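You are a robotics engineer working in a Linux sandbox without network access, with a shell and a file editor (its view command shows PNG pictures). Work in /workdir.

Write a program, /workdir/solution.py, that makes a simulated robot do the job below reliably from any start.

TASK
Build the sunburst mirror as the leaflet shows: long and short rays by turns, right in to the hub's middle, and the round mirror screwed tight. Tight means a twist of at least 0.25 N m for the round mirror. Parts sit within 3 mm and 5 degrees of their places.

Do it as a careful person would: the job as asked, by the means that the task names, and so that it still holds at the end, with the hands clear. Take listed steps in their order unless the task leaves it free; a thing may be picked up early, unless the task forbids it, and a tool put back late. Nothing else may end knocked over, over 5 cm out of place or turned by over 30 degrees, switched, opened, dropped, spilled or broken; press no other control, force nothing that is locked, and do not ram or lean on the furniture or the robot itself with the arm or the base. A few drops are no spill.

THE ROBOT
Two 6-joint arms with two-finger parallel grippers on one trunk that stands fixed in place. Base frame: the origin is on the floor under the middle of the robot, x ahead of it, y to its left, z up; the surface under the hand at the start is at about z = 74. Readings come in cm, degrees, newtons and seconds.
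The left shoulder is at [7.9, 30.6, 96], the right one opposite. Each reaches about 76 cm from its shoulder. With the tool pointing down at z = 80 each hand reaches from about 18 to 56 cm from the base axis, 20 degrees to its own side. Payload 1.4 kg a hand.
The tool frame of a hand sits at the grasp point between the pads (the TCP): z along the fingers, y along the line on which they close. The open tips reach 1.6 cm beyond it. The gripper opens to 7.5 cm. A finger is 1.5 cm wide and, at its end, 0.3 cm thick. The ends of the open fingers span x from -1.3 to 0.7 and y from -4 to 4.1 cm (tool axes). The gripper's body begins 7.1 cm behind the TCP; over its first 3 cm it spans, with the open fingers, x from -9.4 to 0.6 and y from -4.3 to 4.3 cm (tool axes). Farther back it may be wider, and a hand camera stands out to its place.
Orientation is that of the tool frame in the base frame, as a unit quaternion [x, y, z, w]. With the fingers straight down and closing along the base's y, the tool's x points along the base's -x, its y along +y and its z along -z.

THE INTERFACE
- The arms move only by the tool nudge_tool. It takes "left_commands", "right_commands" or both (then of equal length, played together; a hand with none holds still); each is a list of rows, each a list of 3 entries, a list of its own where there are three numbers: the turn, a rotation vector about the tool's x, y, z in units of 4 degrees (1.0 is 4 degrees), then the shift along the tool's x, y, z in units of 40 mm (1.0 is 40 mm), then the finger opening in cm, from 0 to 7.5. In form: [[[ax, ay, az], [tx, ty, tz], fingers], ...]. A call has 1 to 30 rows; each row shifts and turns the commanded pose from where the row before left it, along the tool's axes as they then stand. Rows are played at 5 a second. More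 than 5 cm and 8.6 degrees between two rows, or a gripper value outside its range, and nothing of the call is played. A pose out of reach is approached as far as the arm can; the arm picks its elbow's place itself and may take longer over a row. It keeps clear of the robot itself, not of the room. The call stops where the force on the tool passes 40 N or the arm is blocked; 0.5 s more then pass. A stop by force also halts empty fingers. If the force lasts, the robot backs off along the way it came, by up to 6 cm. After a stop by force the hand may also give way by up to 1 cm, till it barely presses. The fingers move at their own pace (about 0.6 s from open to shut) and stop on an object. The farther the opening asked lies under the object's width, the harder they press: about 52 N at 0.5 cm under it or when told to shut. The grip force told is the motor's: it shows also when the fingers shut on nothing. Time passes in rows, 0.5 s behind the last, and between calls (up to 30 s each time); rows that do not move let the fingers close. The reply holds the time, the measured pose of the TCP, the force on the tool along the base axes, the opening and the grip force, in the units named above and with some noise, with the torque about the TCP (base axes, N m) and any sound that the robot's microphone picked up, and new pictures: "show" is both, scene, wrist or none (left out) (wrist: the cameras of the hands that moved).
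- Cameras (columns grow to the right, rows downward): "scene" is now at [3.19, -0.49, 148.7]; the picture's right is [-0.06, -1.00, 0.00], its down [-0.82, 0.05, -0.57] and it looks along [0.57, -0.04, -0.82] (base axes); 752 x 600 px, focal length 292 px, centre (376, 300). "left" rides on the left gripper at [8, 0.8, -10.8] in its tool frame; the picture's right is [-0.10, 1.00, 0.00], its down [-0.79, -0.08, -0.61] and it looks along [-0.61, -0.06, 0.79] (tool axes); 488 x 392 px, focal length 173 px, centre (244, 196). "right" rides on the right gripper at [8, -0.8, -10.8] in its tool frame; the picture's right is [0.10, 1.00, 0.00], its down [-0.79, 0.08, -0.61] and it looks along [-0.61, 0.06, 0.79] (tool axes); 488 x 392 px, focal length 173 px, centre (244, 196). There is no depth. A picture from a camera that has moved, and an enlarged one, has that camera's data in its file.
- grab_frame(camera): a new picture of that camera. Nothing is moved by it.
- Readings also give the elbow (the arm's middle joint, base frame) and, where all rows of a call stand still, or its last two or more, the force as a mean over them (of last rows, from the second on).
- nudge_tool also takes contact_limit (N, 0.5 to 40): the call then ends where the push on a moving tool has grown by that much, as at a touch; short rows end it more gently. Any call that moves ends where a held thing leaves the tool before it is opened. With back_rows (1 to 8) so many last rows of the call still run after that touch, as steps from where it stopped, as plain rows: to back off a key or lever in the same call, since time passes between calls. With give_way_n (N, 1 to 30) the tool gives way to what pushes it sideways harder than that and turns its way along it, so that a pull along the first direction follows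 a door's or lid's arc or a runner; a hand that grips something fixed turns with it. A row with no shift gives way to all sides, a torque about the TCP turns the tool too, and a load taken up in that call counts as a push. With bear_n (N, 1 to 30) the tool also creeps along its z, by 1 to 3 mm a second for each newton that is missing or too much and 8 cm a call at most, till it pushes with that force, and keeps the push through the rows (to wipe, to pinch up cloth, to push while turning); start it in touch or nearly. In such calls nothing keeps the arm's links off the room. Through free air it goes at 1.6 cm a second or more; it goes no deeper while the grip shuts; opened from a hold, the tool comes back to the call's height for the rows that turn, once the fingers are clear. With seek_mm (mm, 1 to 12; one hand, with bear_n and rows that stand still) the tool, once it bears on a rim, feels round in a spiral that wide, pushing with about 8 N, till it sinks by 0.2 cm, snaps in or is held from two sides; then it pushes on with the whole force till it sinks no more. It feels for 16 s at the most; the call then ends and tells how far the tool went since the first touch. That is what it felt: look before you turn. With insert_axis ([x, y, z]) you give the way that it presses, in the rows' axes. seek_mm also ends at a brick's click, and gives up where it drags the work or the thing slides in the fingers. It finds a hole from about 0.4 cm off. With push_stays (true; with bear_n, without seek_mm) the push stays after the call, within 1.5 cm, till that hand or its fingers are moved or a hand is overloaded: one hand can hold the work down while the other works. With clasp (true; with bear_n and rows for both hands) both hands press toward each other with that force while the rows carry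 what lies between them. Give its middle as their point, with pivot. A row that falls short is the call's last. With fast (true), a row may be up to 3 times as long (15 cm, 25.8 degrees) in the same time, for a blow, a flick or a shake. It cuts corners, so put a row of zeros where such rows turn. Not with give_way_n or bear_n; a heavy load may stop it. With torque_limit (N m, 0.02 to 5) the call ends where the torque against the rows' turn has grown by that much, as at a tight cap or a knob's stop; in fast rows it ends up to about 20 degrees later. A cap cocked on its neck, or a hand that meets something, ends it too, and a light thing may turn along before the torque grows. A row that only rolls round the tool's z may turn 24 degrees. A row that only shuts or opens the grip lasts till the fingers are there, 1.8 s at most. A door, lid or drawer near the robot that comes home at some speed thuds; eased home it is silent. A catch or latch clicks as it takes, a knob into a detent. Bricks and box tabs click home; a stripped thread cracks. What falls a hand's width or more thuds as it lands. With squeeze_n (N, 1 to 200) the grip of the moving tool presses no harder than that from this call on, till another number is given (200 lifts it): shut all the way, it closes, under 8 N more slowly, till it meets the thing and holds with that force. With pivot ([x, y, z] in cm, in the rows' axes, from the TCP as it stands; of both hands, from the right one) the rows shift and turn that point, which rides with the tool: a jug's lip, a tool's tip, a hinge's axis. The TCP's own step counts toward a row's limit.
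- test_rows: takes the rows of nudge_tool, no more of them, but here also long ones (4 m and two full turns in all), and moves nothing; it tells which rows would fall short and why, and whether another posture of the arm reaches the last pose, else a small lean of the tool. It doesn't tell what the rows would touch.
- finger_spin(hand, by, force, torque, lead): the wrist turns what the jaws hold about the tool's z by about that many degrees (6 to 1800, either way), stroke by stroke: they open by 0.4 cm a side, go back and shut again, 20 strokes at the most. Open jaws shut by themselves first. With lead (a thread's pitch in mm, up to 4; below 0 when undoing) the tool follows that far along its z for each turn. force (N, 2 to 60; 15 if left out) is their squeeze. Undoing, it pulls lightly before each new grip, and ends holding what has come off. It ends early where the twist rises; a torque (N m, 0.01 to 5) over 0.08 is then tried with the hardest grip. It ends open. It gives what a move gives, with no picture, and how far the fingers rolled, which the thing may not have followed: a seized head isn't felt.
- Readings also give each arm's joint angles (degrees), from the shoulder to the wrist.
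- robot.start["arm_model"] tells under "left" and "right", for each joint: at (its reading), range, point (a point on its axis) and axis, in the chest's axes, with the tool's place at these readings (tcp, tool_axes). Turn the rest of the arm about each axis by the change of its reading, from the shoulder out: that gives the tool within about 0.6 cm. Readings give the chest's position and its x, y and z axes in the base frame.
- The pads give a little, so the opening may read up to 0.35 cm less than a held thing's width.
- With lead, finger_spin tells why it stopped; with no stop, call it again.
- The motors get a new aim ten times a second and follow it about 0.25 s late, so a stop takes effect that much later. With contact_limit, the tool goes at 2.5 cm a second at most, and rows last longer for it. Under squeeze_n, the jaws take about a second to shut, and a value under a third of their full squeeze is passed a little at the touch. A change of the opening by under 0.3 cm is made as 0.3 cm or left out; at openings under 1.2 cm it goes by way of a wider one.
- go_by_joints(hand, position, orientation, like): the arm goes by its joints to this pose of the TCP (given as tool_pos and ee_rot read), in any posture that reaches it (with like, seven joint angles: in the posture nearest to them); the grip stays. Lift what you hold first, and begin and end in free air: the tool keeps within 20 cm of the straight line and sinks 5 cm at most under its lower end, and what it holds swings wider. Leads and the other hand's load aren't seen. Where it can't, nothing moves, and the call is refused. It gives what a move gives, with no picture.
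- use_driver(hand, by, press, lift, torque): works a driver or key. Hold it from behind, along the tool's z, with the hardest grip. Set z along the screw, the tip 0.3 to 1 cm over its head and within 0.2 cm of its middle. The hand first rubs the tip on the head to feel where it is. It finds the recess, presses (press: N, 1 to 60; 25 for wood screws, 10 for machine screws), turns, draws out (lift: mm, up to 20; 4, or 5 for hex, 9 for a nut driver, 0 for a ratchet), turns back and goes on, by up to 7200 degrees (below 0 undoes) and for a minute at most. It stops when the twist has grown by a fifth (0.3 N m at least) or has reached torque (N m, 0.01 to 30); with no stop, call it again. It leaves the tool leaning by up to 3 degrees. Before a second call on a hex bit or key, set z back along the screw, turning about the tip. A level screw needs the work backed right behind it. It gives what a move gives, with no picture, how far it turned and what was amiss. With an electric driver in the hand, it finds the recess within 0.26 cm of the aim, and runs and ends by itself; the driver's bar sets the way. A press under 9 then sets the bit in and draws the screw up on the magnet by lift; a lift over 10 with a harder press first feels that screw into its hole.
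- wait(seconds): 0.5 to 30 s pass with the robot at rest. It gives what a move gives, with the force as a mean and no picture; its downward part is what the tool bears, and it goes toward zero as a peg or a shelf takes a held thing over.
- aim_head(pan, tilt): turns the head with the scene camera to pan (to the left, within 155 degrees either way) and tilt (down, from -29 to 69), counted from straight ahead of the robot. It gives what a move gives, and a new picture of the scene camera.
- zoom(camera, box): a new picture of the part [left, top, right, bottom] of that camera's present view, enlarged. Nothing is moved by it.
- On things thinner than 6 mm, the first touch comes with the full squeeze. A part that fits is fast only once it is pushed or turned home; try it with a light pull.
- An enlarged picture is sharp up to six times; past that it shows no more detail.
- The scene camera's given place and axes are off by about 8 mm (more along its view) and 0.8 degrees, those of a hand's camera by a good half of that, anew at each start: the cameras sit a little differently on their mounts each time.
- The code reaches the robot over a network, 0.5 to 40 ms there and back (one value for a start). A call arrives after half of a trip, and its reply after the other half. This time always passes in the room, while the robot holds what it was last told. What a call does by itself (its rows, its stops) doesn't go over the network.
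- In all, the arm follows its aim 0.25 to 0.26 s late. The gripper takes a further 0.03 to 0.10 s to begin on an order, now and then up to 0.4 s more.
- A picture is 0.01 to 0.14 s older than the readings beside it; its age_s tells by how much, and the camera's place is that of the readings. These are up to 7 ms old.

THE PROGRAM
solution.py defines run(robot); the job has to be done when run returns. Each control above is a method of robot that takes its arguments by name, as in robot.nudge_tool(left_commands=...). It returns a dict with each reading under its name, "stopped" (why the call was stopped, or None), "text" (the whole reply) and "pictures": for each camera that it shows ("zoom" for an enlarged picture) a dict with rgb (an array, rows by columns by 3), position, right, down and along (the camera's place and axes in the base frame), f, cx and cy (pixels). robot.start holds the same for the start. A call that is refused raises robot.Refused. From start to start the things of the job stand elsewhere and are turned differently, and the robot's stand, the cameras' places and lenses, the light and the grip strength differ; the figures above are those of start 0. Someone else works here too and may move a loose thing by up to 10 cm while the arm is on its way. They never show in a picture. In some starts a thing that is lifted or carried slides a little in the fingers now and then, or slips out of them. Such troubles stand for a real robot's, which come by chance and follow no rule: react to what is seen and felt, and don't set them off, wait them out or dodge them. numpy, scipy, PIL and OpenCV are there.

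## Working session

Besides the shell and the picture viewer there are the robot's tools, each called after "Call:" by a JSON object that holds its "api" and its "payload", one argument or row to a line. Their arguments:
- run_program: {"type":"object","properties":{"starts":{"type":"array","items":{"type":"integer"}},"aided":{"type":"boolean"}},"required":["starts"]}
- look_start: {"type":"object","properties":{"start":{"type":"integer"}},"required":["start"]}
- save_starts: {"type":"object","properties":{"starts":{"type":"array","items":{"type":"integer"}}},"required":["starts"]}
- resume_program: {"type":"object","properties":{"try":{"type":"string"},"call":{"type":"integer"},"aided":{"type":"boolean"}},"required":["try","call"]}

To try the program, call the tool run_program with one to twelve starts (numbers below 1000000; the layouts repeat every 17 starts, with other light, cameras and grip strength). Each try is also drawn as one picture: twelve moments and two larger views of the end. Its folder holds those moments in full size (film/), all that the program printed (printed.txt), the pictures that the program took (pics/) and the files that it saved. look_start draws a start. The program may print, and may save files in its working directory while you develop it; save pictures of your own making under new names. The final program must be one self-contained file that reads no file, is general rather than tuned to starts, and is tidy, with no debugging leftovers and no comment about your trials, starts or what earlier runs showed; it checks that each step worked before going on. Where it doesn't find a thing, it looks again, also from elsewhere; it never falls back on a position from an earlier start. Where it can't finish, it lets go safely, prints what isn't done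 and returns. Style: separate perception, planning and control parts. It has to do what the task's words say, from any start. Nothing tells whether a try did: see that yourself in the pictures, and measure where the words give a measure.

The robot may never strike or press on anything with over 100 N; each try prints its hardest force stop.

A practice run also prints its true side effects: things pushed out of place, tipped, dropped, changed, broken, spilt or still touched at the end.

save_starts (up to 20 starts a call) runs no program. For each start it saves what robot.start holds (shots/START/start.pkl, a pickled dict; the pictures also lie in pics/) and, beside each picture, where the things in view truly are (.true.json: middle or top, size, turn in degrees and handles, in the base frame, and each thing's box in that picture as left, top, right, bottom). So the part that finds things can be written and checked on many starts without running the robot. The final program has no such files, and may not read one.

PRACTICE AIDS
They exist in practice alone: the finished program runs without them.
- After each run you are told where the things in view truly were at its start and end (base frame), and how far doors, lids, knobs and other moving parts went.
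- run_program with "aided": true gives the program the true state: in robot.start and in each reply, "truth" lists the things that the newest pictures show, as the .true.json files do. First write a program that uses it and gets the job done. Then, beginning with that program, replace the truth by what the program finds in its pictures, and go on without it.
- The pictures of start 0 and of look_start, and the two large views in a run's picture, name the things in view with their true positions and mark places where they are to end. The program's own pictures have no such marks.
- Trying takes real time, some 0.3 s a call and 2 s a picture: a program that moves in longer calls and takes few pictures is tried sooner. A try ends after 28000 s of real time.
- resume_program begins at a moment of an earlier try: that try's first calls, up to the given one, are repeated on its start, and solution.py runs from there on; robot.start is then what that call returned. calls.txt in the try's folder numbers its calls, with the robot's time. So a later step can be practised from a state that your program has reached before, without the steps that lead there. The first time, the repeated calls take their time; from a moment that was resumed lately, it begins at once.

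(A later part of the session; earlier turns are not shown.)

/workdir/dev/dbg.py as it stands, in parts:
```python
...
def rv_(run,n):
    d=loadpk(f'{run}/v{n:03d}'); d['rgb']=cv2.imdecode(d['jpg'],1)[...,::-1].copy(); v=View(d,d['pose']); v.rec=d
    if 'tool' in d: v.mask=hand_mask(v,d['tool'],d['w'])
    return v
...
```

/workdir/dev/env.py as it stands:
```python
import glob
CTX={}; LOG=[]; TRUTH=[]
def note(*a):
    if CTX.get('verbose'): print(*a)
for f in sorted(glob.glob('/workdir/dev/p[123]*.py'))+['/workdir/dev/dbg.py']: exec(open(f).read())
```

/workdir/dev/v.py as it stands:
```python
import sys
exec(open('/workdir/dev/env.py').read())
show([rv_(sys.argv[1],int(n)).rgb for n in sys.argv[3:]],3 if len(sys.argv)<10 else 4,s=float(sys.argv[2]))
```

```bash
cd /workdir; ls runs | tail -4; grep -E "SURVEY|TROUBLE|STOP|offsets|spot|drag|END|SLOT|stroke|see |checkpoint" runs/031_start0/notes.txt | cut -c1-260
```

```text
030_start42
031_start0
031_start1
031_start3
[3 8s v-1] checkpoint 3
[8 8s v4] SURVEY 0 [] {'long': 7, 'short': 7, 'plate': 1, 'mirror': 1}
[29 58s v14] offsets left [ 0.94  0.56  0.69 -0.88 -2.48 -2.22] [ 0.03  0.22 -0.12  0.03 -0.94  0.12] [-0.09  0.28  0.25 -0.2  -0.6  -0.47] [ 0.35  0.11  0.18 -0.35 -0.05  0.09] hub [ 42.68 -12.79  74.     0.     0.    -9.33] rms 0.82
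[49 102s v24] offsets right [-0.81  0.06  1.15 -2.19  1.63 -2.37] [ 0.09  0.2   0.17 -0.31 -0.35 -0.1 ] [ 0.12 -0.12 -0.09 -0.21 -0.02  0.12] [ 0.53  0.18  0.11 -0.38 -0.05  0.16] hub [ 42.53 -12.97  74.     0.     0.    -9.41] rms 0.81
[49 102s v24] checkpoint 49
[54 102s v29] SURVEY 0 [] {'long': 7, 'short': 7, 'plate': 1, 'mirror': 1}
[54 102s v29] spot [ 42.54 -12.97  74.  ] -3.0 56.40 [37.  -2.5 74. ] 1.95 45.00 False
[57 114s v30] drag right 0.00 [ 0.   -0.05 -0.01] 0.93 225
[66 132s v30] checkpoint 66
[71 132s v35] SURVEY 0 [] {'long': 7, 'short': 7, 'plate': 1, 'mirror': 1}
[92 182s v45] offsets left [ 0.69  1.12  0.48 -1.25 -2.61 -2.31] [ 0.03  0.25  0.17  0.13 -1.17  0.08] [-0.1   0.29  0.24 -0.21 -0.49 -0.57] [ 0.63  0.24  0.1  -0.34 -0.09  0.14] hub [37.27 -2.7  74.    0.    0.   -9.67] rms 0.83
[113 231s v55] offsets right [-0.69  0.33  1.1  -2.15  1.72 -2.29] [ 0.09  0.13  0.16 -0.41 -0.65 -0.09] [ 0.12 -0.13 -0.09 -0.25 -0.01  0.1 ] [ 0.63  0.27  0.1  -0.31 -0.11  0.16] hub [37.36 -2.69 74.    0.    0.   -9.7 ] rms 0.84
[113 231s v55] checkpoint 113
[118 231s v60] SURVEY 0 [] {'long': 7, 'short': 7, 'plate': 1, 'mirror': 1}
[118 231s v60] spot [37.34 -2.7  74.  ] 2.2 45.29 [37.  -2.5 74. ] 1.95 45.00 True
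[118 231s v60] SLOT 3 long 67.46
[144 266s v65] SLOT 9 long -138.31
[167 299s v70] SLOT 1 long 15.86
[197 338s v75] SLOT 13 long -35.13
[223 370s v81] SLOT 7 long 170.18
[248 404s v87] SLOT 5 long 119.28
[272 435s v93] SLOT 11 long -86.96
[304 484s v99] checkpoint 304
[309 484s v104] SURVEY 7 [] {'long': 0, 'short': 7, 'plate': 1, 'mirror': 1}
[309 484s v104] spot [37.12 -2.51 74.  ] 1.95 45.01 [37.  -2.5 74. ] 1.95 45.00 True
[309 484s v104] SLOT 0 short -9.57
[331 515s v109] SLOT 4 short 92.73
[356 548s v114] SLOT 6 short 144.80
[382 588s v119] SLOT 8 short -163.71
[430 644s v133] TROUBLE a ray won't go into its slot
[437 661s v133] checkpoint 437
[442 661s v138] SURVEY 10 [] {'long': 0, 'short': 4, 'plate': 1, 'mirror': 1}
[442 661s v138] spot [37.07 -2.56 74.  ] 1.95 45.00 [37.  -2.5 74. ] 1.95 45.00 True
[442 661s v138] SLOT 10 short -112.27
[470 703s v144] SLOT 8 short -163.60
[502 744s v150] SLOT 2 short 41.77
[526 776s v156] SLOT 12 short -60.83
[552 815s v162] checkpoint 552
[557 815s v167] SURVEY 14 [] {'long': 0, 'short': 0, 'plate': 1, 'mirror': 1}
[557 815s v167] spot [37.03 -2.55 74.  ] 1.95 45.00 [37.  -2.5 74. ] 1.95 45.00 True
[581 854s v171] checkpoint 581
[586 854s v176] SURVEY 14 ['plate'] {'long': 0, 'short': 0, 'plate': 0, 'mirror': 1}
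[586 854s v176] spot [37.07 -2.57 74.  ] 1.95 45.01 [37.  -2.5 74. ] 1.95 45.00 True
[616 899s v182]    see [-0.04 -0.02  2.87 -0.51  0.14] 0.98 hub [37.07 -2.32 73.83  0.51 -0.14 -9.65] 0.91
[632 921s v182]   stroke [0.06 0.01 0.07 0.1  0.12 0.06 0.11 0.07 0.08 0.08 0.06 0.03] [-2.6, 2.5, 7.3] [-0.07 -0.04  0.31  0.4  -0.41 -0.39]
[636 929s v183]    see [-0.03 -0.03  2.81 -0.48  0.27] 0.97 hub [ 36.85  -2.52  73.86   0.48  -0.27 -10.28] 0.93
[652 951s v183]   stroke [0.07 0.11 0.11 0.04 0.08 0.09 0.1  0.05 0.03 0.1  0.02 0.07] [-3.0, 2.9, 6.5] [ 0.26 -0.05  0.18  0.61  0.5  -0.26]
[656 959s v184]    see [-0.02 -0.03  2.73 -0.56  0.26] 0.98 hub [ 36.84  -2.52  73.83   0.56  -0.26 -10.53] 0.93
[675 984s v184]   stroke [0.05 0.05 0.08 0.08 0.05 0.06 0.07 0.1  0.08 0.05 0.06 0.09] [-1.8, 3.0, 8.1] [ 0.16  0.04  0.07  0.19  0.19 -0.51]
[679 992s v185]    see [ 0.01 -0.04  2.65 -0.53  0.17] 1.00 hub [ 36.87  -2.55  73.86   0.53  -0.17 -10.59] 0.93
[698 1017s v185]   stroke [0.06 0.08 0.07 0.07 0.07 0.08 0.08 0.09 0.07 0.07 0.05 0.05] [-1.8, 3.6, 10.1] [ 0.06  0.3  -0.49 -0.12  0.07 -0.52]
[702 1024s v186]    see [ 0.1  -0.07  2.56 -0.25  0.12] 0.98 hub [ 36.99  -2.76  73.85   0.25  -0.12 -10.81] 0.91
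[709 1033s v186] TROUBLE the fingers missed the mirror
[714 1044s v186] checkpoint 714
[719 1044s v191] SURVEY 13 ['plate', 'mirror'] {'long': 0, 'short': 1, 'plate': 0, 'mirror': 0}
[722 1054s v192]    see [ 0.02 -0.04  2.63 -0.11  0.29] 0.99 hub [ 37.15  -2.8   73.78   0.11  -0.29 -10.85] 0.91
[724 1056s v193]    see [ 0.01 -0.05  2.64 -0.    0.18] 0.99 hub [ 37.12  -2.8   73.76   0.    -0.18 -10.89] 0.89
[740 1078s v193]   stroke [0.08 0.06 0.07 0.08 0.07 0.07 0.04 0.07 0.06 0.05 0.07 0.04] [-2.5, 3.5, 7.2] [ 0.4   0.19 -0.19  0.4   0.93 -0.25]
[744 1086s v194]    see [ 0.1  -0.07  2.54 -0.34  0.25] 0.99 hub [ 37.19  -2.81  73.83   0.34  -0.25 -10.84] 0.89
[751 1095s v194] TROUBLE the fingers missed the mirror
[756 1106s v194] checkpoint 756
[761 1106s v199] SURVEY 13 ['plate', 'mirror'] {'long': 0, 'short': 1, 'plate': 0, 'mirror': 0}
[764 1116s v200]    see [ 0.09 -0.04  2.52 -0.31  0.43] 0.96 hub [ 37.25  -2.87  73.81   0.31  -0.43 -10.82] 0.92
[766 1118s v201]    see [ 0.08 -0.04  2.54 -0.25  0.26] 0.97 hub [ 37.18  -2.85  73.79   0.25  -0.26 -10.82] 0.91
[773 1127s v201] TROUBLE the fingers missed the mirror
[778 1138s v201] checkpoint 778
[783 1138s v206] SURVEY 14 ['plate', 'mirror'] {'long': 0, 'short': 0, 'plate': 0, 'mirror': 0}
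[786 1147s v207]    see [ 0.06 -0.01  2.54 -0.34  0.32] 0.98 hub [ 37.35  -2.86  73.78   0.34  -0.32 -10.94] 0.94
[788 1149s v208]    see [ 0.04 -0.03  2.58 -0.3   0.25] 0.96 hub [ 37.3   -2.81  73.78   0.3   -0.25 -11.02] 0.91
[795 1157s v208] TROUBLE the fingers missed the mirror
[800 1168s v208] checkpoint 800
[805 1168s v213] SURVEY 13 ['plate', 'mirror'] {'long': 0, 'short': 1, 'plate': 0, 'mirror': 0}
[808 1178s v214]    see [ 0.09 -0.02  2.52 -0.22  0.39] 0.97 hub [ 37.35  -2.87  73.81   0.22  -0.39 -10.99] 0.92
[810 1180s v215]    see [ 0.08 -0.03  2.55 -0.25  0.21] 0.97 hub [ 37.33  -2.83  73.8    0.25  -0.21 -11.03] 0.89
[829 1205s v215]   stroke [0.08 0.05 0.07 0.07 0.08 0.06 0.09 0.05 0.07 0.07 0.03 0.04] [-4.3, 5.0, 11.3] [ 0.02  0.43 -0.74 -0.08  0.07  0.17]
[833 1213s v216]    see [ 0.12  0.01  2.38 -0.13  0.12] 0.98 hub [ 37.78  -2.95  73.91   0.13  -0.12 -13.95] 0.95
[855 1241s v216]   stroke [0.06 0.11 0.08 0.03 0.08 0.12 0.17 0.28 0.3  0.33 0.37 0.38 0.45 0.52 0.62] [-3.0, 1.4, 17.4] [-0.2   0.33 -0.21 -0.07 -0.53 -3.1 ]
[858 1243s v217]    see [ 0.02 -0.03  2.35  0.01 -0.71] 0.97 hub [ 38.28  -3.28  73.85  -0.01   0.71 -14.87] 0.93
[861 1253s v217] checkpoint 861
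[866 1253s v222] SURVEY 13 ['plate', 'mirror'] {'long': 0, 'short': 1, 'plate': 0, 'mirror': 0}
[866 1253s v222] END ['1 x short ray'] True
```

View /workdir/runs/031_start0/film.png

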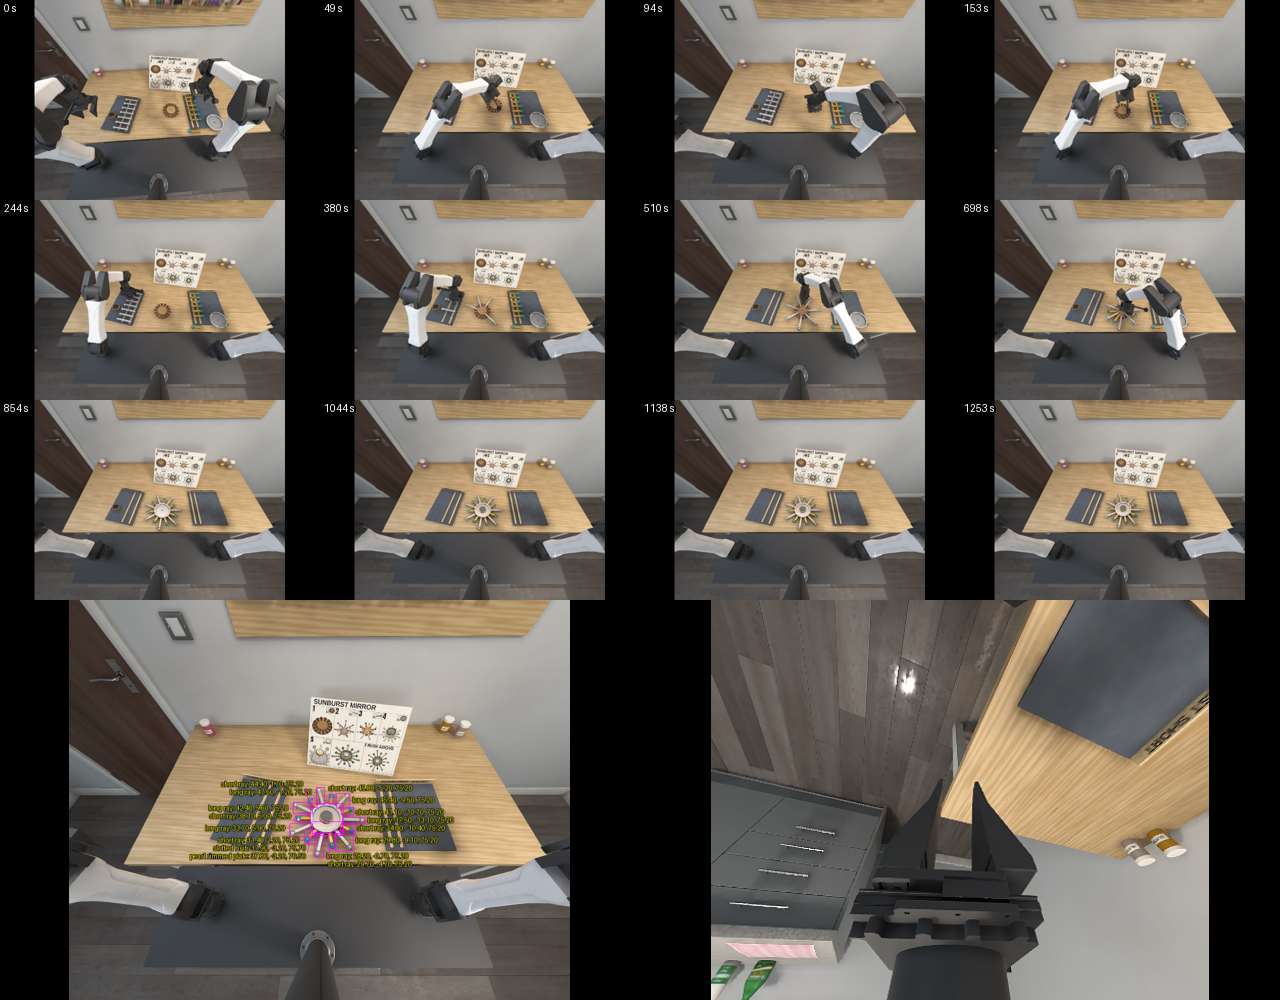

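```bash
cd /workdir; awk -F'[][ ]' '$2>=382 && $2<=437' runs/031_start0/notes.txt | cut -c1-220; echo; awk -F'[][ ]' '$2==866' runs/031_start0/notes.txt | cut -c1-220; sed -n '700,712p' runs/031_start0/calls.txt | cut -c1-260
```

```text
[382 588s v119]    check [ 0.08 -0.02  0.05  0.11 -0.05 -0.15] 0.86
[382 588s v119] TRUE hub [36.5, -2.5, 75.6] 119.00 gaps -35:0.09 16:0.10 -10:0.02 119:0.04 93:0.02 -137:0.01 170:-0.05 145:-0.02 67:0.00 -87:0.02
[382 588s v119]     seat 6 short [-0.02  0.02 -0.02 -0.06  0.09  0.29] 0.93 67
[382 588s v119] SLOT 8 short -163.71
[384 592s v120] short [ 40.7  -27.19  76.  ] ('right', True, 0.0) 0.00 0.00 3.60 1.50 [ 0.22 -0.   -0.08  0.02 -5.79 -2.67] 0.84 60
[390 600s v120]   width 1.09 [ 0.01 -0.03  0.08  0.15  0.23 -0.16] 0.00 3.60 6.50
[393 605s v121]    held [-0.   -0.02  0.11 -0.03  0.34 -0.11] 0.92 32 hub [-0.16  0.14 -0.01  0.21 -0.14  0.05] 0.87 425
[394 608s v121]      off [ 0.54  0.18  2.4   0.2  -0.21  0.12] [1.35 0.63 0.74]
[403 616s v122]    held [ 0.05  0.01  0.06 -0.04  0.23  0.07] 0.81 27 hub [-0.03 -0.03 -0.08  0.04 -0.01  0.02] 0.82 269
[403 616s v122]      off [ 0.41 -0.06  1.12  0.22 -0.04  0.08] [0.61 0.05 0.74]
[407 621s v123]    held [ 0.06  0.01  0.06 -0.02  0.23  0.1 ] 0.80 26 hub [ 0.02 -0.11 -0.08 -0.02  0.05  0.02] 0.82 264
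[407 621s v123]      off [ 0.61  0.02  0.8   0.67 -0.75 -0.02] [0.64 0.04 0.74]
[410 625s v124]    held [-0.02  0.01 -0.01 -0.02  0.02  0.05] 0.78 25 hub [ 0.05 -0.04  0.02 -0.01  0.08  0.  ] 0.84 261
[410 625s v124]      off [ 0.59  0.02  0.69  0.86 -1.29 -0.14] [0.56 0.01 0.74]
[412 626s v125]    held [-0.04  0.   -0.03 -0.02 -0.03  0.08] 0.80 27 hub [ 0.02  0.   -0.05  0.    0.05  0.02] 0.84 264
[412 626s v125]      off [ 0.62 -0.    0.69  0.95 -1.39 -0.1 ] [ 0.6  -0.02  0.74]
[415 630s v126]    held [0.05 0.   0.05 0.01 0.22 0.14] 0.80 27 hub [ 0.01 -0.01  0.01  0.05  0.1  -0.04] 0.81 250
[415 630s v126]      off [ 0.72 -0.01  0.74  1.07 -1.32 -0.06] [ 0.72 -0.01  0.74]
[417 632s v127]    held [ 0.06  0.01  0.06 -0.05  0.25  0.13] 0.80 27 hub [-0.   -0.01  0.   -0.01  0.08  0.04] 0.82 256
[417 632s v127]      off [ 0.75 -0.    0.74  1.08 -1.3  -0.11] [ 0.74 -0.    0.74]
[420 635s v128]    held [ 0.04  0.01  0.06 -0.03  0.21  0.11] 0.77 26 hub [ 0.04 -0.04 -0.01  0.01  0.06  0.01] 0.86 270
[420 635s v128]      off [ 0.73 -0.01  0.71  1.23 -1.46 -0.24] [ 0.72 -0.02  0.74]
[422 637s v129]    held [-0.04  0.01  0.04 -0.06  0.15  0.03] 0.76 25 hub [-0.03  0.03 -0.02 -0.02  0.05  0.07] 0.86 266
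[422 637s v129]      off [ 0.66  0.    0.65  1.23 -1.5  -0.31] [ 0.61 -0.02  0.74]
[424 639s v130]    held [-0.06  0.    0.05 -0.06  0.17  0.09] 0.75 24 hub [-0.   -0.01  0.01 -0.01  0.05  0.02] 0.85 267
[424 639s v130]      off [ 0.65 -0.01  0.65  1.28 -1.56 -0.34] [ 0.6  -0.03  0.74]
[426 641s v131]    held [ 0.01  0.01  0.11 -0.06  0.45  0.04] 0.74 25 hub [-0.02  0.05 -0.02  0.01  0.03 -0.01] 0.86 266
[426 641s v131]      off [ 0.74 -0.    0.72  1.23 -1.25 -0.29] [ 0.73 -0.01  0.74]
[428 642s v132]    held [ 0.06  0.01  0.06 -0.07  0.23  0.11] 0.78 26 hub [-0.03  0.01  0.01  0.    0.04  0.03] 0.85 261
[428 642s v132]      off [ 0.8   0.    0.65  1.25 -1.51 -0.24] [ 0.76 -0.03  0.74]
[430 644s v133]    held [ 0.04  0.01  0.05 -0.07  0.13  0.08] 0.76 25 hub [ 0.03 -0.01 -0.01  0.02  0.02  0.03] 0.86 266
[430 644s v133] TROUBLE a ray won't go into its slot
[431 646s v133]   lay short [ 39.7  -42.76  75.36   2.55  -4.42  59.96] 5.35
[437 661s v133] checkpoint 437

[866 1253s v222]   hub under plate [ 38.32  -3.21  73.97   0.59  -0.75 -14.54] 0.80 804
[866 1253s v222]     stacked plate [ 0.08  0.    1.6  -0.63  1.22 -0.  ] 0.73 213
[866 1253s v222]     stacked mirror [ 0.11 -0.01  2.31 -0.55  1.48 -0.  ] 0.98 90
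[866 1253s v222]     seat 0 short [-0.08  0.   -0.    0.57  0.    0.28] 0.74 36
[866 1253s v222]     seat 1 long [-0.13 -0.06  0.   -0.28  0.03  0.87] 0.73 55
[866 1253s v222]     seat 2 short [-0.1  -0.02  0.   -0.26 -0.04  0.04] 0.66 48
[866 1253s v222]     seat 3 long [-0.09 -0.07  0.01 -0.34  0.04  0.46] 0.70 83
[866 1253s v222]     seat 4 short [-0.03 -0.02  0.   -0.23  0.    0.12] 0.75 54
[866 1253s v222]     seat 5 long [-0.02 -0.07  0.01 -0.5   0.05  0.93] 0.74 89
[866 1253s v222]     seat 6 short [ 0.08 -0.01 -0.   -0.07  0.01  0.16] 0.65 53
[866 1253s v222]     seat 7 long [-0.08  0.01  0.   -0.28 -0.    0.66] 0.69 48
[866 1253s v222]     seat 8 short [ 0.37 -0.02 -0.    0.11  0.01 -0.69] 0.68 34
[866 1253s v222]     seat 9 long [-0.03  0.04  0.    0.82  0.04 -0.78] 0.99 95
[866 1253s v222]     seat 10 short [-0.    0.    0.    0.02 -0.01  0.13] 0.77 47
[866 1253s v222]     seat 11 long [ 0.05  0.03  0.    0.48  0.03 -0.13] 0.98 92
[866 1253s v222]     seat 12 short [ 0.06 -0.01 -0.    0.49  0.01 -0.23] 0.59 49
[866 1253s v222]     seat 13 long [ 0.02 -0.03 -0.01  0.57  0.02  0.97] 0.82 89
[866 1253s v222]   scores short [0.68]
[866 1253s v222] SURVEY 13 ['plate', 'mirror'] {'long': 0, 'short': 1, 'plate': 0, 'mirror': 0}
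[866 1253s v222] TRUE hub [37.9, -3.2, 75.7] 114.00 gaps -40:-0.11 -67:-0.05 12:-0.09 -14:-0.05 115:0.12 89:0.00 -144:0.12 -118:-0.01 166:0.12 140:0.25 63:-0.02 -170:0.14 -92:0.01 37:-0.06
[866 1253s v222] END ['1 x short ray'] True
[866 1253s v222] TRUE hub [37.9, -3.2, 75.7] 114.00 gaps -40:-0.11 -67:-0.05 12:-0.09 -14:-0.05 115:0.12 89:0.00 -144:0.12 -118:-0.01 166:0.12 140:0.25 63:-0.02 -170:0.14 -92:0.01 37:-0.06
700 1018.2 s nudge_tool
701 1024.3 s nudge_tool
702 1024.3 s zoom
703 1025.5 s nudge_tool
704 1026.4 s nudge_tool
705 1027.3 s nudge_tool
706 1028.2 s nudge_tool
707 1029.2 s nudge_tool
708 1029.9 s nudge_tool
709 1032.8 s nudge_tool
710 1033.5 s nudge_tool
711 1034.4 s nudge_tool
712 1036.1 s nudge_tool
```

```bash
cd /workdir; grep TRUE runs/031_start0/notes.txt | tail -12 | cut -c1-220; cd dev; python v.py 031_start0 0.9 121 122 124 128 130 133; python - <<'E'
exec(open('/workdir/dev/env.py').read())
for n in (121,122,123,124,125,128,133):
    T=rv_('031_start0',n).rec['truth']
    h=[t for t in T if 'hub' in t['name']]
    r=[t for t in T if 'short' in t['name'] and t['centre'][2]>75.3 and t['centre'][1]>-12]
    print(n,h and (h[0]['centre'],h[0]['yaw']),[(t['centre'],t['yaw'],t['tilt']) for t in r])
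print(T[0])
E
```

```text
[470 703s v144] TRUE hub [36.5, -2.5, 75.6] 119.00 gaps -35:0.09 16:0.10 -10:0.02 119:0.04 93:0.02 -137:0.01 -112:-0.03 170:-0.05 145:-0.02 67:0.00 -87:0.02
[502 744s v150] TRUE hub [36.5, -2.5, 75.6] 119.00 gaps -35:0.09 16:0.10 -10:0.02 119:0.04 93:0.02 -137:0.01 -112:-0.03 170:-0.05 145:-0.02 67:0.00 -164:-0.07 -87:0.02
[526 776s v156] TRUE hub [36.5, -2.5, 75.6] 119.00 gaps -35:0.09 16:0.10 -10:0.02 119:0.04 93:0.02 -137:0.01 -112:-0.03 170:-0.05 145:-0.02 67:0.00 -164:-0.07 -87:0.02 42:0.01
[551 809s v162] TRUE hub [36.5, -2.5, 75.6] 119.00 gaps -35:0.09 -61:-0.05 16:0.10 -10:0.02 119:0.04 93:0.02 -137:0.01 -112:-0.03 170:-0.05 145:-0.02 67:0.00 -164:-0.07 -87:0.02 42:0.01
[557 815s v167] TRUE hub [36.5, -2.5, 75.6] 119.00 gaps -35:0.09 -61:-0.05 16:0.10 -10:0.02 119:0.04 93:0.02 -137:0.01 -112:-0.03 170:-0.05 145:-0.02 67:0.00 -164:-0.07 -87:0.02 42:0.01
[586 854s v176] TRUE hub [36.5, -2.5, 75.6] 119.00 gaps -35:0.09 -61:-0.05 16:0.10 -10:0.02 119:0.04 93:0.02 -137:0.01 -112:-0.03 170:-0.05 145:-0.02 67:0.00 -164:-0.07 -87:0.02 42:0.01
[719 1044s v191] TRUE hub [36.8, -2.7, 75.6] 118.00 gaps -36:0.12 -62:0.16 15:0.05 -11:0.06 118:-0.01 92:-0.09 -139:0.02 -113:0.09 170:-0.05 144:0.04 67:-0.09 -164:0.00 -88:0.10 41:-0.04
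[761 1106s v199] TRUE hub [36.9, -2.8, 75.6] 118.00 gaps -36:0.04 -63:0.03 15:-0.05 -11:-0.06 118:-0.01 92:0.01 -139:0.02 -114:-0.01 169:-0.03 144:0.04 67:-0.09 -164:0.00 -89:0.00 41:-0.04
[783 1138s v206] TRUE hub [37.0, -2.8, 75.6] 118.00 gaps -36:0.04 -63:0.03 15:0.05 -10:0.04 118:-0.01 92:0.01 -140:0.04 -114:-0.01 169:-0.03 144:0.10 67:0.00 -165:-0.03 -89:0.00 41:-0.04
[805 1168s v213] TRUE hub [37.0, -2.8, 75.6] 118.00 gaps -36:0.04 -63:0.12 15:0.05 -11:0.06 118:-0.01 92:-0.09 -139:0.02 -114:-0.01 169:-0.03 144:0.04 67:-0.09 -164:0.00 -88:0.00 41:-0.04
[866 1253s v222] TRUE hub [37.9, -3.2, 75.7] 114.00 gaps -40:-0.11 -67:-0.05 12:-0.09 -14:-0.05 115:0.12 89:0.00 -144:0.12 -118:-0.01 166:0.12 140:0.25 63:-0.02 -170:0.14 -92:0.01 37:-0.06
[866 1253s v222] TRUE hub [37.9, -3.2, 75.7] 114.00 gaps -40:-0.11 -67:-0.05 12:-0.09 -14:-0.05 115:0.12 89:0.00 -144:0.12 -118:-0.01 166:0.12 140:0.25 63:-0.02 -170:0.14 -92:0.01 37:-0.06
121 ([36.5, -2.5, 75.6], 119.0) [([42.0, -1.4, 79.7], -174.0, 6)]
122 ([36.5, -2.5, 75.6], 119.0) [([28.5, -4.8, 75.8], -164.0, 5)]
123 ([36.5, -2.5, 75.6], 119.0) [([28.4, -4.9, 75.5], -163.0, 5)]
124 ([36.5, -2.5, 75.6], 119.0) [([28.3, -4.9, 75.5], -163.0, 4)]
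125 ([36.5, -2.5, 75.6], 119.0) [([28.3, -4.9, 75.5], -163.0, 4)]
128 ([36.5, -2.5, 75.6], 119.0) [([28.3, -5.0, 75.4], -163.0, 4)]
133 ([36.5, -2.5, 75.6], 119.0) [([28.2, -5.0, 75.4], -163.0, 3)]
{'name': 'slotted hub', 'centre': [36.5, -2.5, 75.6], 'size': [13.6, 13.6, 3.3], 'yaw': 119.0, 'tilt': 0, 'foot_top_z': [74.0, 77.3]}
```

View /tmp/a.png

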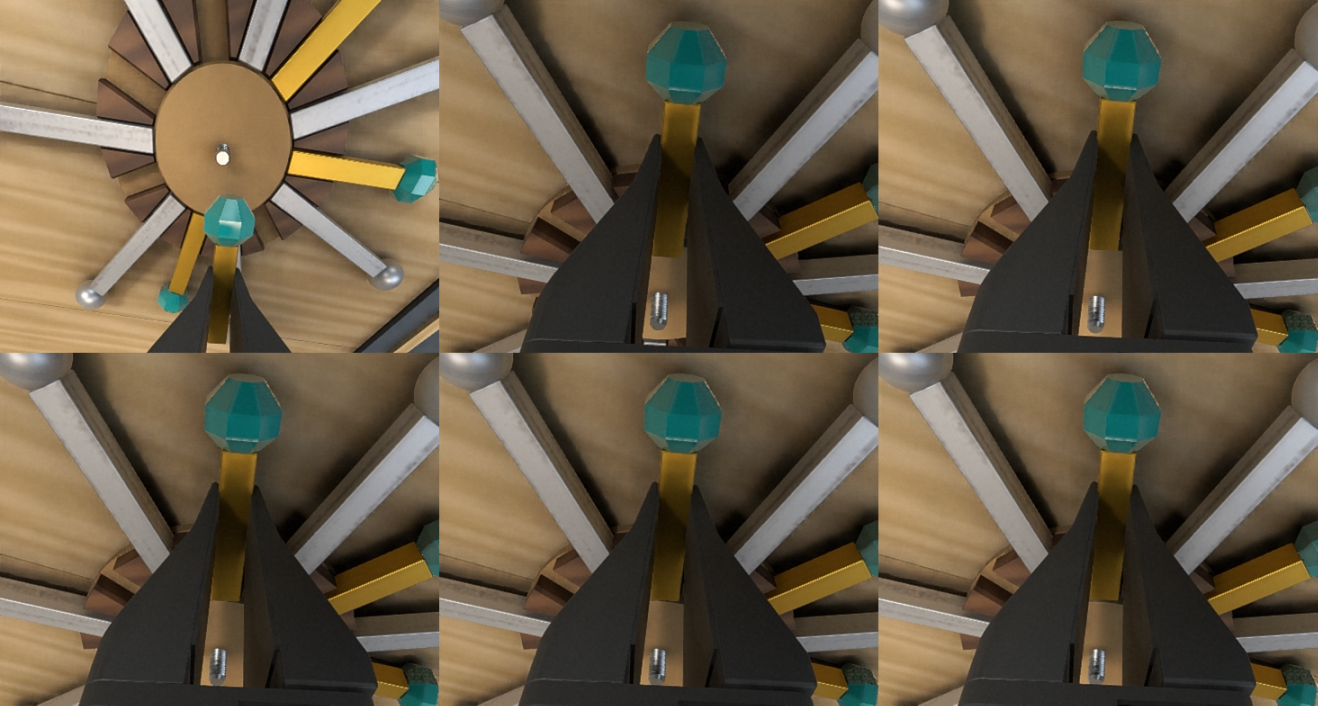

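```bash
cd /workdir; grep -E "SURVEY|TROUBLE|STOP|spot|drag|END|SLOT|stroke|  lay|\] (long|short|plate|mirror) " runs/031_start1/notes.txt | sed -e "s/{'long': //; s/'short': //; s/'plate': //; s/'mirror': //; s/  */ /g" | cut -c1-170 | awk '!/SURVEY|spot/ || 0' | head -120
```

```text
[27 56s v14] TROUBLE the hub was moved
[79 152s v44] SLOT 2 long 61.35
[81 160s v45] long [42.41 26.5 76. ] ('left', False, 0.0) 0.00 0.00 3.60 0.00 [ 0.07 0.11 -0.15 -0.82 -0.4 0.52] 1.00 106
[106 188s v50] SLOT 8 long -143.79
[108 193s v51] long [25.08 27.76 76. ] ('left', False, 0.0) 0.00 0.00 3.60 0.21 [ 0.11 0.17 -0.1 -0.3 -0.88 0.81] 1.00 106
[130 224s v55] SLOT 10 long -92.68
[133 234s v56] long [46.87 26.25 76. ] ('left', False, 15.0) 0.00 0.00 3.60 0.89 [ 0.38 0.15 0.08 -0.25 -0.55 -0.63] 0.98 103
[158 268s v60] SLOT 4 long 112.55
[160 272s v61] long [38.06 26.76 76. ] ('left', True, 0.0) 0.00 0.00 3.60 1.50 [0.41 0.11 0.05 1.35 0. 0.82] 0.93 90
[184 303s v65] SLOT 6 long 164.15
[186 308s v66] long [33.7 27.11 76. ] ('left', True, 0.0) 0.00 0.00 3.60 1.50 [0.32 0.1 0.06 0.94 0.15 0.92] 0.92 89
[255 376s v79] TROUBLE a ray won't go into its slot
[256 378s v79] lay long [ 28.75 19.89 74.59 -3.3 -1.91 -119.96] 3.62
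[267 392s v84] SLOT 6 long 164.27
[269 402s v85] long [38.74 -0.62 76.54] ('right', True, 0.0) 0.00 0.00 3.60 1.50 [ 0.13 0.31 -1.12 -1.63 -0.76 -3.56] 0.84 80
[306 444s v93] SLOT 8 long -144.31
[310 456s v94] long [29.29 27.43 76. ] ('left', False, 8.0) 0.00 0.00 3.60 0.20 [ 0.06 0.08 -0.13 0.03 -0.61 0.48] 0.98 104
[332 487s v98] SLOT 12 long -41.42
[334 491s v99] long [29.03 19.94 74.59] ('left', False, 21.0) 0.00 0.00 3.60 1.36 [ 0.02 -0.25 -0.1 -2.03 -0.49 0.29] 0.79 81
[358 520s v104] SLOT 0 long 9.81
[360 525s v105] long [52.11 41.46 75.34] ('left', False, 15.0) 0.00 0.00 2.60 2.36 [-0.29 0.14 0.02 0.03 1.31 -0.6 ] 1.00 105
[394 567s v114] SLOT 11 short -66.97
[396 574s v115] short [ 34.35 -17.01 76. ] ('right', False, 0.0) 0.00 0.00 3.60 0.00 [-0.16 -0.44 -0.37 -0.3 0.1 0.13] 0.86 70
[430 611s v123] SLOT 1 short 35.71
[435 629s v124] short [ 25.78 -16.77 76. ] ('left', False, 15.0) 7.00 0.00 3.60 1.18 [ 0.08 -0.16 -0.31 0.35 0.12 1.43] 0.85 68
[459 662s v128] SLOT 9 short -117.92
[463 676s v129] short [ 43.03 -17.26 76. ] ('right', True, 0.0) 0.00 0.00 3.60 1.50 [ 0.12 0.14 -0.24 -0.53 -0.45 -0.28] 0.83 60
[488 708s v134] SLOT 7 short -169.58
[490 712s v135] short [ 38.71 -17.17 76. ] ('right', True, 0.0) 0.00 0.00 3.60 1.50 [ 0.44 0.23 0.08 -0.86 -0.39 -0.47] 0.82 60
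[523 752s v143] SLOT 3 short 87.15
[525 756s v144] short [ 30.85 -20.58 76.49] ('right', False, 21.0) 0.00 0.00 3.60 1.63 [-0.21 -0.19 -0.14 1.74 -0.71 3.44] 0.88 72
[552 787s v151] SLOT 5 short 139.33
[555 795s v152] short [ 52.15 -17.58 75.36] ('right', False, 0.0) 0.00 0.00 2.60 1.86 [ 0.51 -0.02 -0.11 0.34 0.67 0.49] 0.85 67
[577 827s v156] SLOT 13 short -14.89
[580 836s v157] short [ 47.28 -17.26 76. ] ('right', False, 21.0) 0.00 0.00 3.60 2.45 [ 0.41 0.33 -0.02 0.18 0.64 -1.95] 0.87 69
[632 887s v170] TROUBLE a ray won't go into its slot
[633 888s v170] lay short [ 45.98 -27. 75.36 -3.82 -3.82 -89.94] 25.53
[644 903s v175] SLOT 0 long 10.43
[647 915s v176] long [45.32 2.58 76.75] ('left', False, 21.0) 0.00 0.00 3.60 1.56 [ 0.7 -0.07 -0.88 -2.49 -6.24 0.56] 0.90 92
[724 990s v189] SLOT 13 short -15.12
[726 998s v190] short [ 46.4 -26.78 75.36] ('right', False, 15.0) 0.00 0.00 3.60 0.69 [-0.16 -0.33 -0.12 -0.62 -1. -0.19] 0.87 71
[758 1036s v199] SLOT 0 long 10.17
[761 1047s v200] long [45.25 2.33 76.75] ('left', False, 26.0) 0.00 0.00 3.60 2.19 [ 0.73 0.03 -1.09 -0.47 -1.55 -0.68] 0.74 74
[787 1077s v204] TROUBLE a ray doesn't sit right in its slot
[794 1085s v209] SLOT 0 long 10.39
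[797 1096s v210] long [45.28 2.34 76.75] ('right', False, 26.0) 7.00 0.00 3.60 2.60 [-0.04 -0.22 -0.82 4.61 -7.19 0.32] 0.78 78
[847 1157s v228] short [43.94 3.82 77.18] ('left', False, 8.0) 0.00 0.00 3.60 1.48 [ 1.11 -1.01 -0.23 -2.44 -0.08 3.06] 0.80 63
[853 1166s v228] lay short [44.45 36.63 75.36 3.82 -3.82 89.94] 12.87
[866 1190s v234] short [41.6 5.06 76.91] ('left', False, -10.0) 0.00 0.00 3.60 0.66 [ 0.2 -0.28 -0.3 -1.5 -7.24 0.42] 0.72 56
[872 1199s v234] lay short [21.89 12.41 74.56 1.27 -4.76 29.98] 5.13
[883 1213s v239] SLOT 2 long 61.84
[885 1223s v240] long [43.05 4.62 76.64] ('left', False, 8.0) 0.00 0.00 3.60 0.20 [ 0.72 -0.46 -1.2 -1.08 -6.6 1.75] 0.92 95
[906 1247s v244] TROUBLE a ray doesn't sit right in its slot
[912 1255s v249] SLOT 12 long -40.93
[915 1267s v250] long [44.1 -1.25 76.75] ('right', False, 8.0) 0.00 0.00 3.60 0.28 [ 0.13 0.37 -0.13 2.29 -2.27 -2.5 ] 0.85 87
[948 1302s v254] SLOT 2 long 60.60
[952 1316s v255] long [43.18 4.66 76.64] ('left', False, -10.0) 0.00 0.00 3.60 0.31 [ 0.44 -0.27 -0.18 -0.68 -1.01 0.05] 0.86 84
[970 1340s v258] SLOT 4 long 112.97
[975 1358s v259] long [39.82 4.91 76.54] ('right', False, 15.0) 0.00 0.00 3.60 0.69 [ 0.14 -0.37 -1.15 1.03 -4.03 2.86] 0.88 92
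[999 1386s v263] TROUBLE a ray doesn't sit right in its slot
[1009 1407s v269] short [45.35 0.17 76.91] ('right', False, 21.0) 7.00 0.00 3.60 1.89 [-0.83 -0.24 0.04 4.3 -0.35 1.03] 0.69 56
[1013 1412s v269] TROUBLE the fingers missed a short ray
[1026 1436s v275] short [45.38 0.29 76.91] ('left', False, 26.0) -7.00 0.00 3.60 3.67 [-0.45 0.15 -0.48 -3.64 -7.04 -1.11] 0.74 58
[1035 1447s v275] lay short [ 30.53 55.98 74.56 -1.27 -4.76 -29.98] 30.87
[1036 1452s v275] STOP left stopped in row 16 (left hand): the held thing left the tool; the commanded pose is now the measured one [0.3, -0.2, -0.1]
[1036 1452s v275] TROUBLE stopped in row 16 (left hand): the held thing left the tool; the commanded pose is now the measured one
[1045 1460s v280] SLOT 13 short -15.35
[1047 1468s v281] short [22.27 12.93 74.56] ('left', False, 15.0) 0.00 0.00 3.60 0.69 [-0.14 0.14 -0.23 0.3 -0.55 0.38] 0.88 72
[1059 1480s v281] TROUBLE the fingers missed a short ray
[1068 1488s v286] SLOT 3 short 87.52
[1071 1499s v287] short [22.27 12.93 74.56] ('left', True, 0.0) 0.00 0.00 3.60 2.50 [ 0.18 0.18 0.18 -0.16 -0.53 0.33] 0.84 55
[1075 1506s v287] STOP left stopped in row 2 (left hand): the force on the tool passed its limit at 41 N (the readings are from after the stop); the commanded pose is now
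[1075 1506s v287] TROUBLE stopped in row 2 (left hand): the force on the tool passed its limit at 41 N (the readings are from after the stop); the commanded pose is now t
[1082 1515s v292] SLOT 3 short 87.49
[1084 1522s v293] short [26.16 10.21 74.56] ('left', False, -10.0) 0.00 0.00 3.60 0.31 [-0.23 0.17 -0.85 0.27 -7.84 2.05] 0.95 68
[1110 1552s v298] SLOT 1 short 35.86
[1112 1558s v299] short [48.06 29.75 76.49] ('left', False, 0.0) 7.00 0.00 3.60 0.55 [-0.34 -0.06 -0.03 2.95 0.72 0.1 ] 0.91 73
[1131 1584s v303] SLOT 13 short -15.30
[1133 1589s v304] short [44.26 36.49 75.36] ('left', False, 15.0) 0.00 0.00 3.60 0.69 [0.32 0.12 0.16 0.05 0.07 0.02] 0.89 73
[1166 1637s v315] short [42.07 -2.02 76.91] ('right', False, 0.0) 0.00 0.00 3.60 0.89 [-0.06 0.52 0.53 0.34 0.35 -3.17] 0.67 50
[1174 1646s v315] TROUBLE the fingers missed a short ray
[1186 1666s v321] short [42.07 -2.02 76.91] ('right', True, 0.0) 0.00 0.00 3.60 3.05 [ 1.37 0.67 -0.65 -1. -0.21 -5.08] 0.68 45
[1188 1668s v322] short [43.23 -2.75 75.97] ('right', True, 0.0) 0.00 0.00 3.60 7.74 [ 0.1 0.03 -0.42 0.54 -8.13 -0.37] 0.84 62
[1195 1678s v322] lay short [ 45.98 -27. 75.36 -3.82 -3.82 -89.94] 4.87
[1206 1693s v327] SLOT 11 short -66.48
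[1208 1700s v328] short [ 46.4 -26.37 75.36] ('right', False, 8.0) 0.00 0.00 3.60 0.20 [-0.01 -0.37 -0.22 -0.74 0.15 -0.04] 0.85 69
[1238 1740s v337] SLOT 2 long 62.12
[1240 1749s v338] long [42.5 4.77 76.64] ('left', False, 15.0) 0.00 0.00 3.60 0.69 [-0.4 -0.26 -0.03 -2.15 -0.99 2.31] 0.71 70
[1275 1787s v343] TROUBLE a ray doesn't sit right in its slot
[1281 1793s v348] SLOT 2 long 62.03
[1283 1802s v349] long [42.76 4.96 76.64] ('left', False, -20.0) 0.00 0.00 3.60 1.30 [ 0.82 -0.09 -0.21 -0.5 0.08 1. ] 0.81 74
[1380 1888s v362] TROUBLE a ray won't go into its slot
[1381 1890s v362] lay long [ 28.75 19.89 74.59 -3.3 -1.91 -119.96] 16.57
[1394 1911s v367] SLOT 2 long 61.94
[1397 1922s v368] long [28.78 20.19 74.59] ('left', False, 21.0) 0.00 0.00 3.60 1.36 [ 0.45 -0.24 -0.5 -0.76 -1.4 0.08] 0.72 72
[1422 1957s v377] SLOT 10 long -92.31
[1425 1969s v378] long [40.58 -2.27 76.64] ('left', False, 21.0) 0.00 0.00 3.60 1.36 [-0.21 0.6 -1.23 -0.28 -2.66 -3.98] 0.75 77
[1453 1999s v383] TROUBLE a ray doesn't sit right in its slot
[1460 2008s v388] SLOT 12 long -41.29
[1463 2018s v389] long [43.5 -0.88 76.75] ('right', False, 0.0) 7.00 0.00 3.60 0.49 [ 0.51 0.16 -0.52 4.36 -3.06 -2.13] 0.93 96
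[1497 2053s v394] SLOT 10 long -93.85
[1502 2070s v395] long [40.49 -1.8 76.64] ('left', False, 8.0) 7.00 0.00 3.60 0.78 [ 0.54 0.31 -0.21 2.66 -2.71 -4.8 ] 0.86 88
[1538 2119s v405] short [44.6 0.08 76.91] ('right', False, 15.0) 7.00 0.00 3.60 1.68 [-0.06 0.02 -0.56 3.68 -6.45 -0.22] 0.82 65
[1542 2125s v405] TROUBLE the fingers missed a short ray
[1554 2142s v411] plate [ 35.94 -35.83 74.79] ('right', 1, 0.0) 0.00 240 3.20 4.32 [-0.42 0.21 -0.27 0. 0. 0. ] 0.79 193
[1599 2199s v421] mirror [33.91 45.03 74.8 ] ('left', 1, 15.0) 0.00 30 7.40 6.13 [-0.19 0.05 0.23 0. 0. 0. ] 1.00 79
[1643 2264s v425] stroke [0.06 0.07 0.07 0.07 0.08 0.08 0.13 0.07 0.06 0.09 0.08 0.04] [-4.5, 3.8, 7.1] [ 0.12 -0.02 0.23 0.43 0.09 -0.52]
[1664 2296s v426] stroke [0.04 0.11 0.05 0.09 0.12 0.06 0.09 0.08 0.11 0.12 0.09 0.07] [-2.5, 3.0, 8.1] [ 0.27 0.02 0.19 0.26 0.24 -0.65]
[1686 2328s v427] stroke [0.1 0.06 0.11 0.09 0.08 0.07 0.06 0.1 0.07 0.07 0.06 0.06] [-2.0, 2.7, 6.8] [ 0.35 0.1 0.33 0.03 0.44 -0.35]
[1709 2362s v428] stroke [0.04 0.06 0.05 0.09 0.08 0.07 0.06 0.08 0.07 0.11 0.1 0.05] [-4.4, 3.4, 7.9] [ 0.27 0.04 0.47 0.33 0.11 -0.22]
[1732 2395s v429] stroke [0.02 0.07 0.09 0.04 0.1 0.06 0.03 0.09 0.05 0.09 0.1 0.09] [-1.8, 1.6, 9.9] [ 0.13 0.36 -0.18 -0.42 -0.11 -0.65]
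[1755 2429s v430] stroke [0.03 0.09 0.06 0.03 0.01 0.06 0.05 0.09 0.07 0.07 0.11 0.07] [-1.2, 1.1, 9.5] [ 0.26 0.18 0.05 -0.04 0.04 -1.04]
[1781 2464s v431] stroke [0.07 0.03 0.09 0.1 0.06 0.12 0.18 0.27 0.34 0.35 0.38 0.44 0.51 0.53 0.61] [-2.9, 0.3, 14.1] [ 0.21 0.01 0.62 0.22 0.11 -3.2 ]
[1792 2476s v437] END [] True
```

```bash
cd /workdir; cat > dev/seat_eval.py <<'E'
import re,sys,glob,numpy as np
for run in sys.argv[1:]:
    L=open(glob.glob(f'/workdir/runs/{run}/notes.txt')[0]).read().splitlines(); 
    for i,l in enumerate(L):
        if '   check' in l:
            print(run[4:],l.split(']')[0][1:],'|',re.sub(' +',' ',L[i+2].split('] ',1)[1])[:75],'|', L[i+1].split('gaps')[1][:0], [x for x in L[i+1].split('gaps')[1].split() if '/' in x or abs(float(x.split(':')[1].split('/')[0]))>.15], 'END',[re.sub(' +',' ',x.split('end')[1]) for x in L[i-1:i] if ' end ' in x])
E
python dev/seat_eval.py 031_start1 | cut -c1-230
```

```text
start1 106 188s v50 |  seat 2 long [-0.02 0.02 -0.02 0.09 0.12 0.14] 0.98 68 |  [] END [' [-0.09 -0.04 -0.09 0.02 0.04 0.53]']
start1 130 224s v55 |  seat 8 long [-0.02 -0. -0.03 0.04 0.24 -0.02] 0.93 71 |  [] END [' [-0.09 -0.01 0.11 0.01 -0.43 -0.17]']
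start1 158 268s v60 |  seat 10 long [ 0.02 -0.02 -0.02 1.22 0.15 0.1 ] 0.99 71 |  [] END [' [-0.02 0.13 0.15 0.13 -0.34 -0.18]']
start1 184 303s v65 |  seat 4 long [ 0.02 -0.04 -0.01 0.06 0.01 -0.02] 0.81 34 |  [] END [' [-0.2 0.05 0.14 0.25 -0.33 0.02]']
start1 306 444s v93 |  seat 6 long [ 0.01 -0.03 -0.01 0.09 0.01 -0.09] 0.81 30 |  [] END [' [-0.06 -0.07 0.26 0.18 -0.08 0.32]']
start1 332 487s v98 |  seat 8 long [-0.01 -0.02 -0.02 0.12 0.08 -0.02] 0.99 74 |  [] END [' [-0.05 -0.06 0.18 -0.15 -0.43 -0.03]']
start1 358 520s v104 |  seat 12 long [-0.05 -0.02 -0.01 0.24 0.06 -0.1 ] 1.00 70 |  [] END [' [ 0.15 0.16 0.08 0.26 -0.95 0.01]']
start1 387 558s v109 |  seat 0 long [-0.03 0. -0.02 -0.79 0.33 0.04] 0.83 63 |  [] END [' [-0.09 -0.14 0.07 -0.01 -0.43 -0.05]']
start1 430 611s v123 |  seat 11 short [ 0.01 0.02 -0. -0. -0.04 -0.81] 0.95 65 |  [] END [' [-0.06 -0.01 -0.02 0.14 -0.27 -0.18]']
start1 459 662s v128 |  seat 1 short [-0.02 0.01 -0.01 0.07 0.02 0.08] 0.81 58 |  [] END [' [-0.06 -0.09 0.12 -0.39 -0.17 0.11]']
start1 488 708s v134 |  seat 9 short [ 0. 0.01 -0.01 -0.07 0.02 0.25] 0.82 33 |  [] END [' [-0.06 0.09 0.14 0.1 -0.54 -0.13]']
start1 523 752s v143 |  seat 7 short [-0.04 -0. -0. 0.07 0. 0.7 ] 0.65 25 |  [] END [' [ 0.07 0.06 0.24 0.37 -0.68 0.29]']
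start1 552 787s v151 |  seat 3 short [-0.02 0.07 -0.01 -1.07 0.06 0.1 ] 0.94 56 |  [] END [' [-0.03 -0.1 0.14 -0.44 -0.12 0.04]']
start1 577 827s v156 |  seat 5 short [-0.03 -0. -0.01 0.02 0.01 0.33] 0.95 66 |  [] END [' [ 0.01 -0.01 0.13 0.11 -0.32 0.23]']
start1 717 982s v184 |  seat 0 long [ 0.17 -0.01 -0.02 -1.09 0.28 0.29] 0.91 74 |  ['10:0.16'] END [' [ 0.11 -0.22 0.36 -1.08 -0.61 0.06]']
start1 751 1028s v194 |  seat 13 short [-0.05 -0.06 -0.02 0.96 0.1 0.29] 0.91 55 |  ['10:0.26'] END [' [-0.07 0.05 0.14 0.3 -0.45 -0.29]']
start1 787 1077s v204 |  seat 0 long [ 0.35 -0.02 -0.02 -0.73 0.24 1.05] 0.84 65 |  ['11:0.28'] END [' [ 0.03 -0.23 0.26 -0.86 -0.43 0.26]']
start1 837 1137s v222 |  seat 0 long [-0.05 -0.01 -0.02 0.1 0.36 0.15] 0.77 55 |  ['35:0.26', '-41:0.17', '61:0.17'] END [' [ 0.11 0. 0.21 -0.07 -0.79 -0.4 ]']
start1 906 1247s v244 |  seat 2 long [ 0.24 -0. -0.01 -0.18 0.04 0.13] 0.99 92 |  ['-42:0.30', '62:0.21', '-16:0.22'] END [' [-0.04 -0.07 0.11 0.01 -0.19 0.17]']
start1 948 1302s v254 |  seat 12 long [-0.03 -0. -0.01 -0.12 0.1 -0.56] 0.98 80 |  ['111:0.20', '61:0.31', '-17:0.25'] END [' [-0.13 0.04 0.33 0.58 -0.51 -0.35]']
start1 970 1340s v258 |  seat 2 long [-0.03 0.01 -0. -0.21 -0.06 -0.24] 1.00 68 |  ['112:0.24', '-16:0.22'] END [' [ 0.08 -0. 0.02 0.06 -0.66 0.16]']
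start1 999 1386s v263 |  seat 4 long [ 0.27 0.01 -0.01 -0.27 -0.03 0.39] 0.99 71 |  ['113:0.28', '-16:0.32'] END [' [ 0.04 -0.16 0.11 -0.67 -0.31 0.38]']
start1 1110 1552s v298 |  seat 3 short [-0. 0.01 -0.01 -0.01 -0. -0.14] 0.96 66 |  ['-68:0.23', '-92:0.21'] END [' [ 0.06 0.03 0.09 0.25 -0.21 -0.02]']
start1 1131 1584s v303 |  seat 1 short [ 0. -0. -0.01 0.02 0.05 0.49] 0.85 55 |  ['-42:0.22', '-67:0.27', '-92:0.20'] END [' [-0.05 -0.03 -0.02 0. -0.12 0.38]']
start1 1157 1618s v309 |  seat 13 short [-0.06 0.03 -0.01 -0.75 0.06 -0.16] 0.95 58 |  ['-42:0.22', '-67:0.27', '-92:0.20'] END [' [ 0.12 0.06 0.1 0.16 -0.76 0.24]']
start1 1232 1732s v332 |  seat 11 short [-0. -0. -0.01 0.06 0.05 0.22] 0.98 69 |  ['-42:0.22', '-92:0.20'] END [' [-0.25 0.02 0.23 -0.04 0.17 -0.08]']
start1 1275 1787s v343 |  seat 2 long [ 0.23 0.01 -0.01 -0.1 0.01 0.82] 0.90 62 |  ['-41:0.23', '62:0.52', '-92:0.20', '10:0.16'] END [' [ 0.12 -0.17 0.15 0.23 -0.22 0.41]']
start1 1416 1951s v372 |  seat 2 long [-0.03 0. -0. -0.23 -0.11 0.04] 0.99 73 |  ['-42:0.16', '-92:0.21'] END [' [ 0.2 -0.13 -0.12 -0.04 -0.4 0.31]']
start1 1453 1999s v383 |  seat 10 long [ 0.29 -0.04 -0.02 0.17 0.09 0.6 ] 1.00 75 |  ['-42:0.30', '-93:0.31'] END [' [ 0.13 0.09 0.28 0.2 -0.66 -0.29]']
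start1 1497 2053s v394 |  seat 12 long [-0.01 0.02 -0. -0.16 -0.07 -0.72] 0.99 74 |  ['-95:0.23', '9:0.21'] END [' [-0.24 0.07 0.12 0.18 0.25 -0.2 ]']
start1 1528 2098s v399 |  seat 10 long [ 0.01 -0.01 -0.01 1.25 0.08 0.05] 0.96 65 |  ['-17:0.18', '60:0.18', '34:0.23', '8:0.31'] END [' [-0.1 0.08 0.13 0.34 -0.49 0. ]']
```

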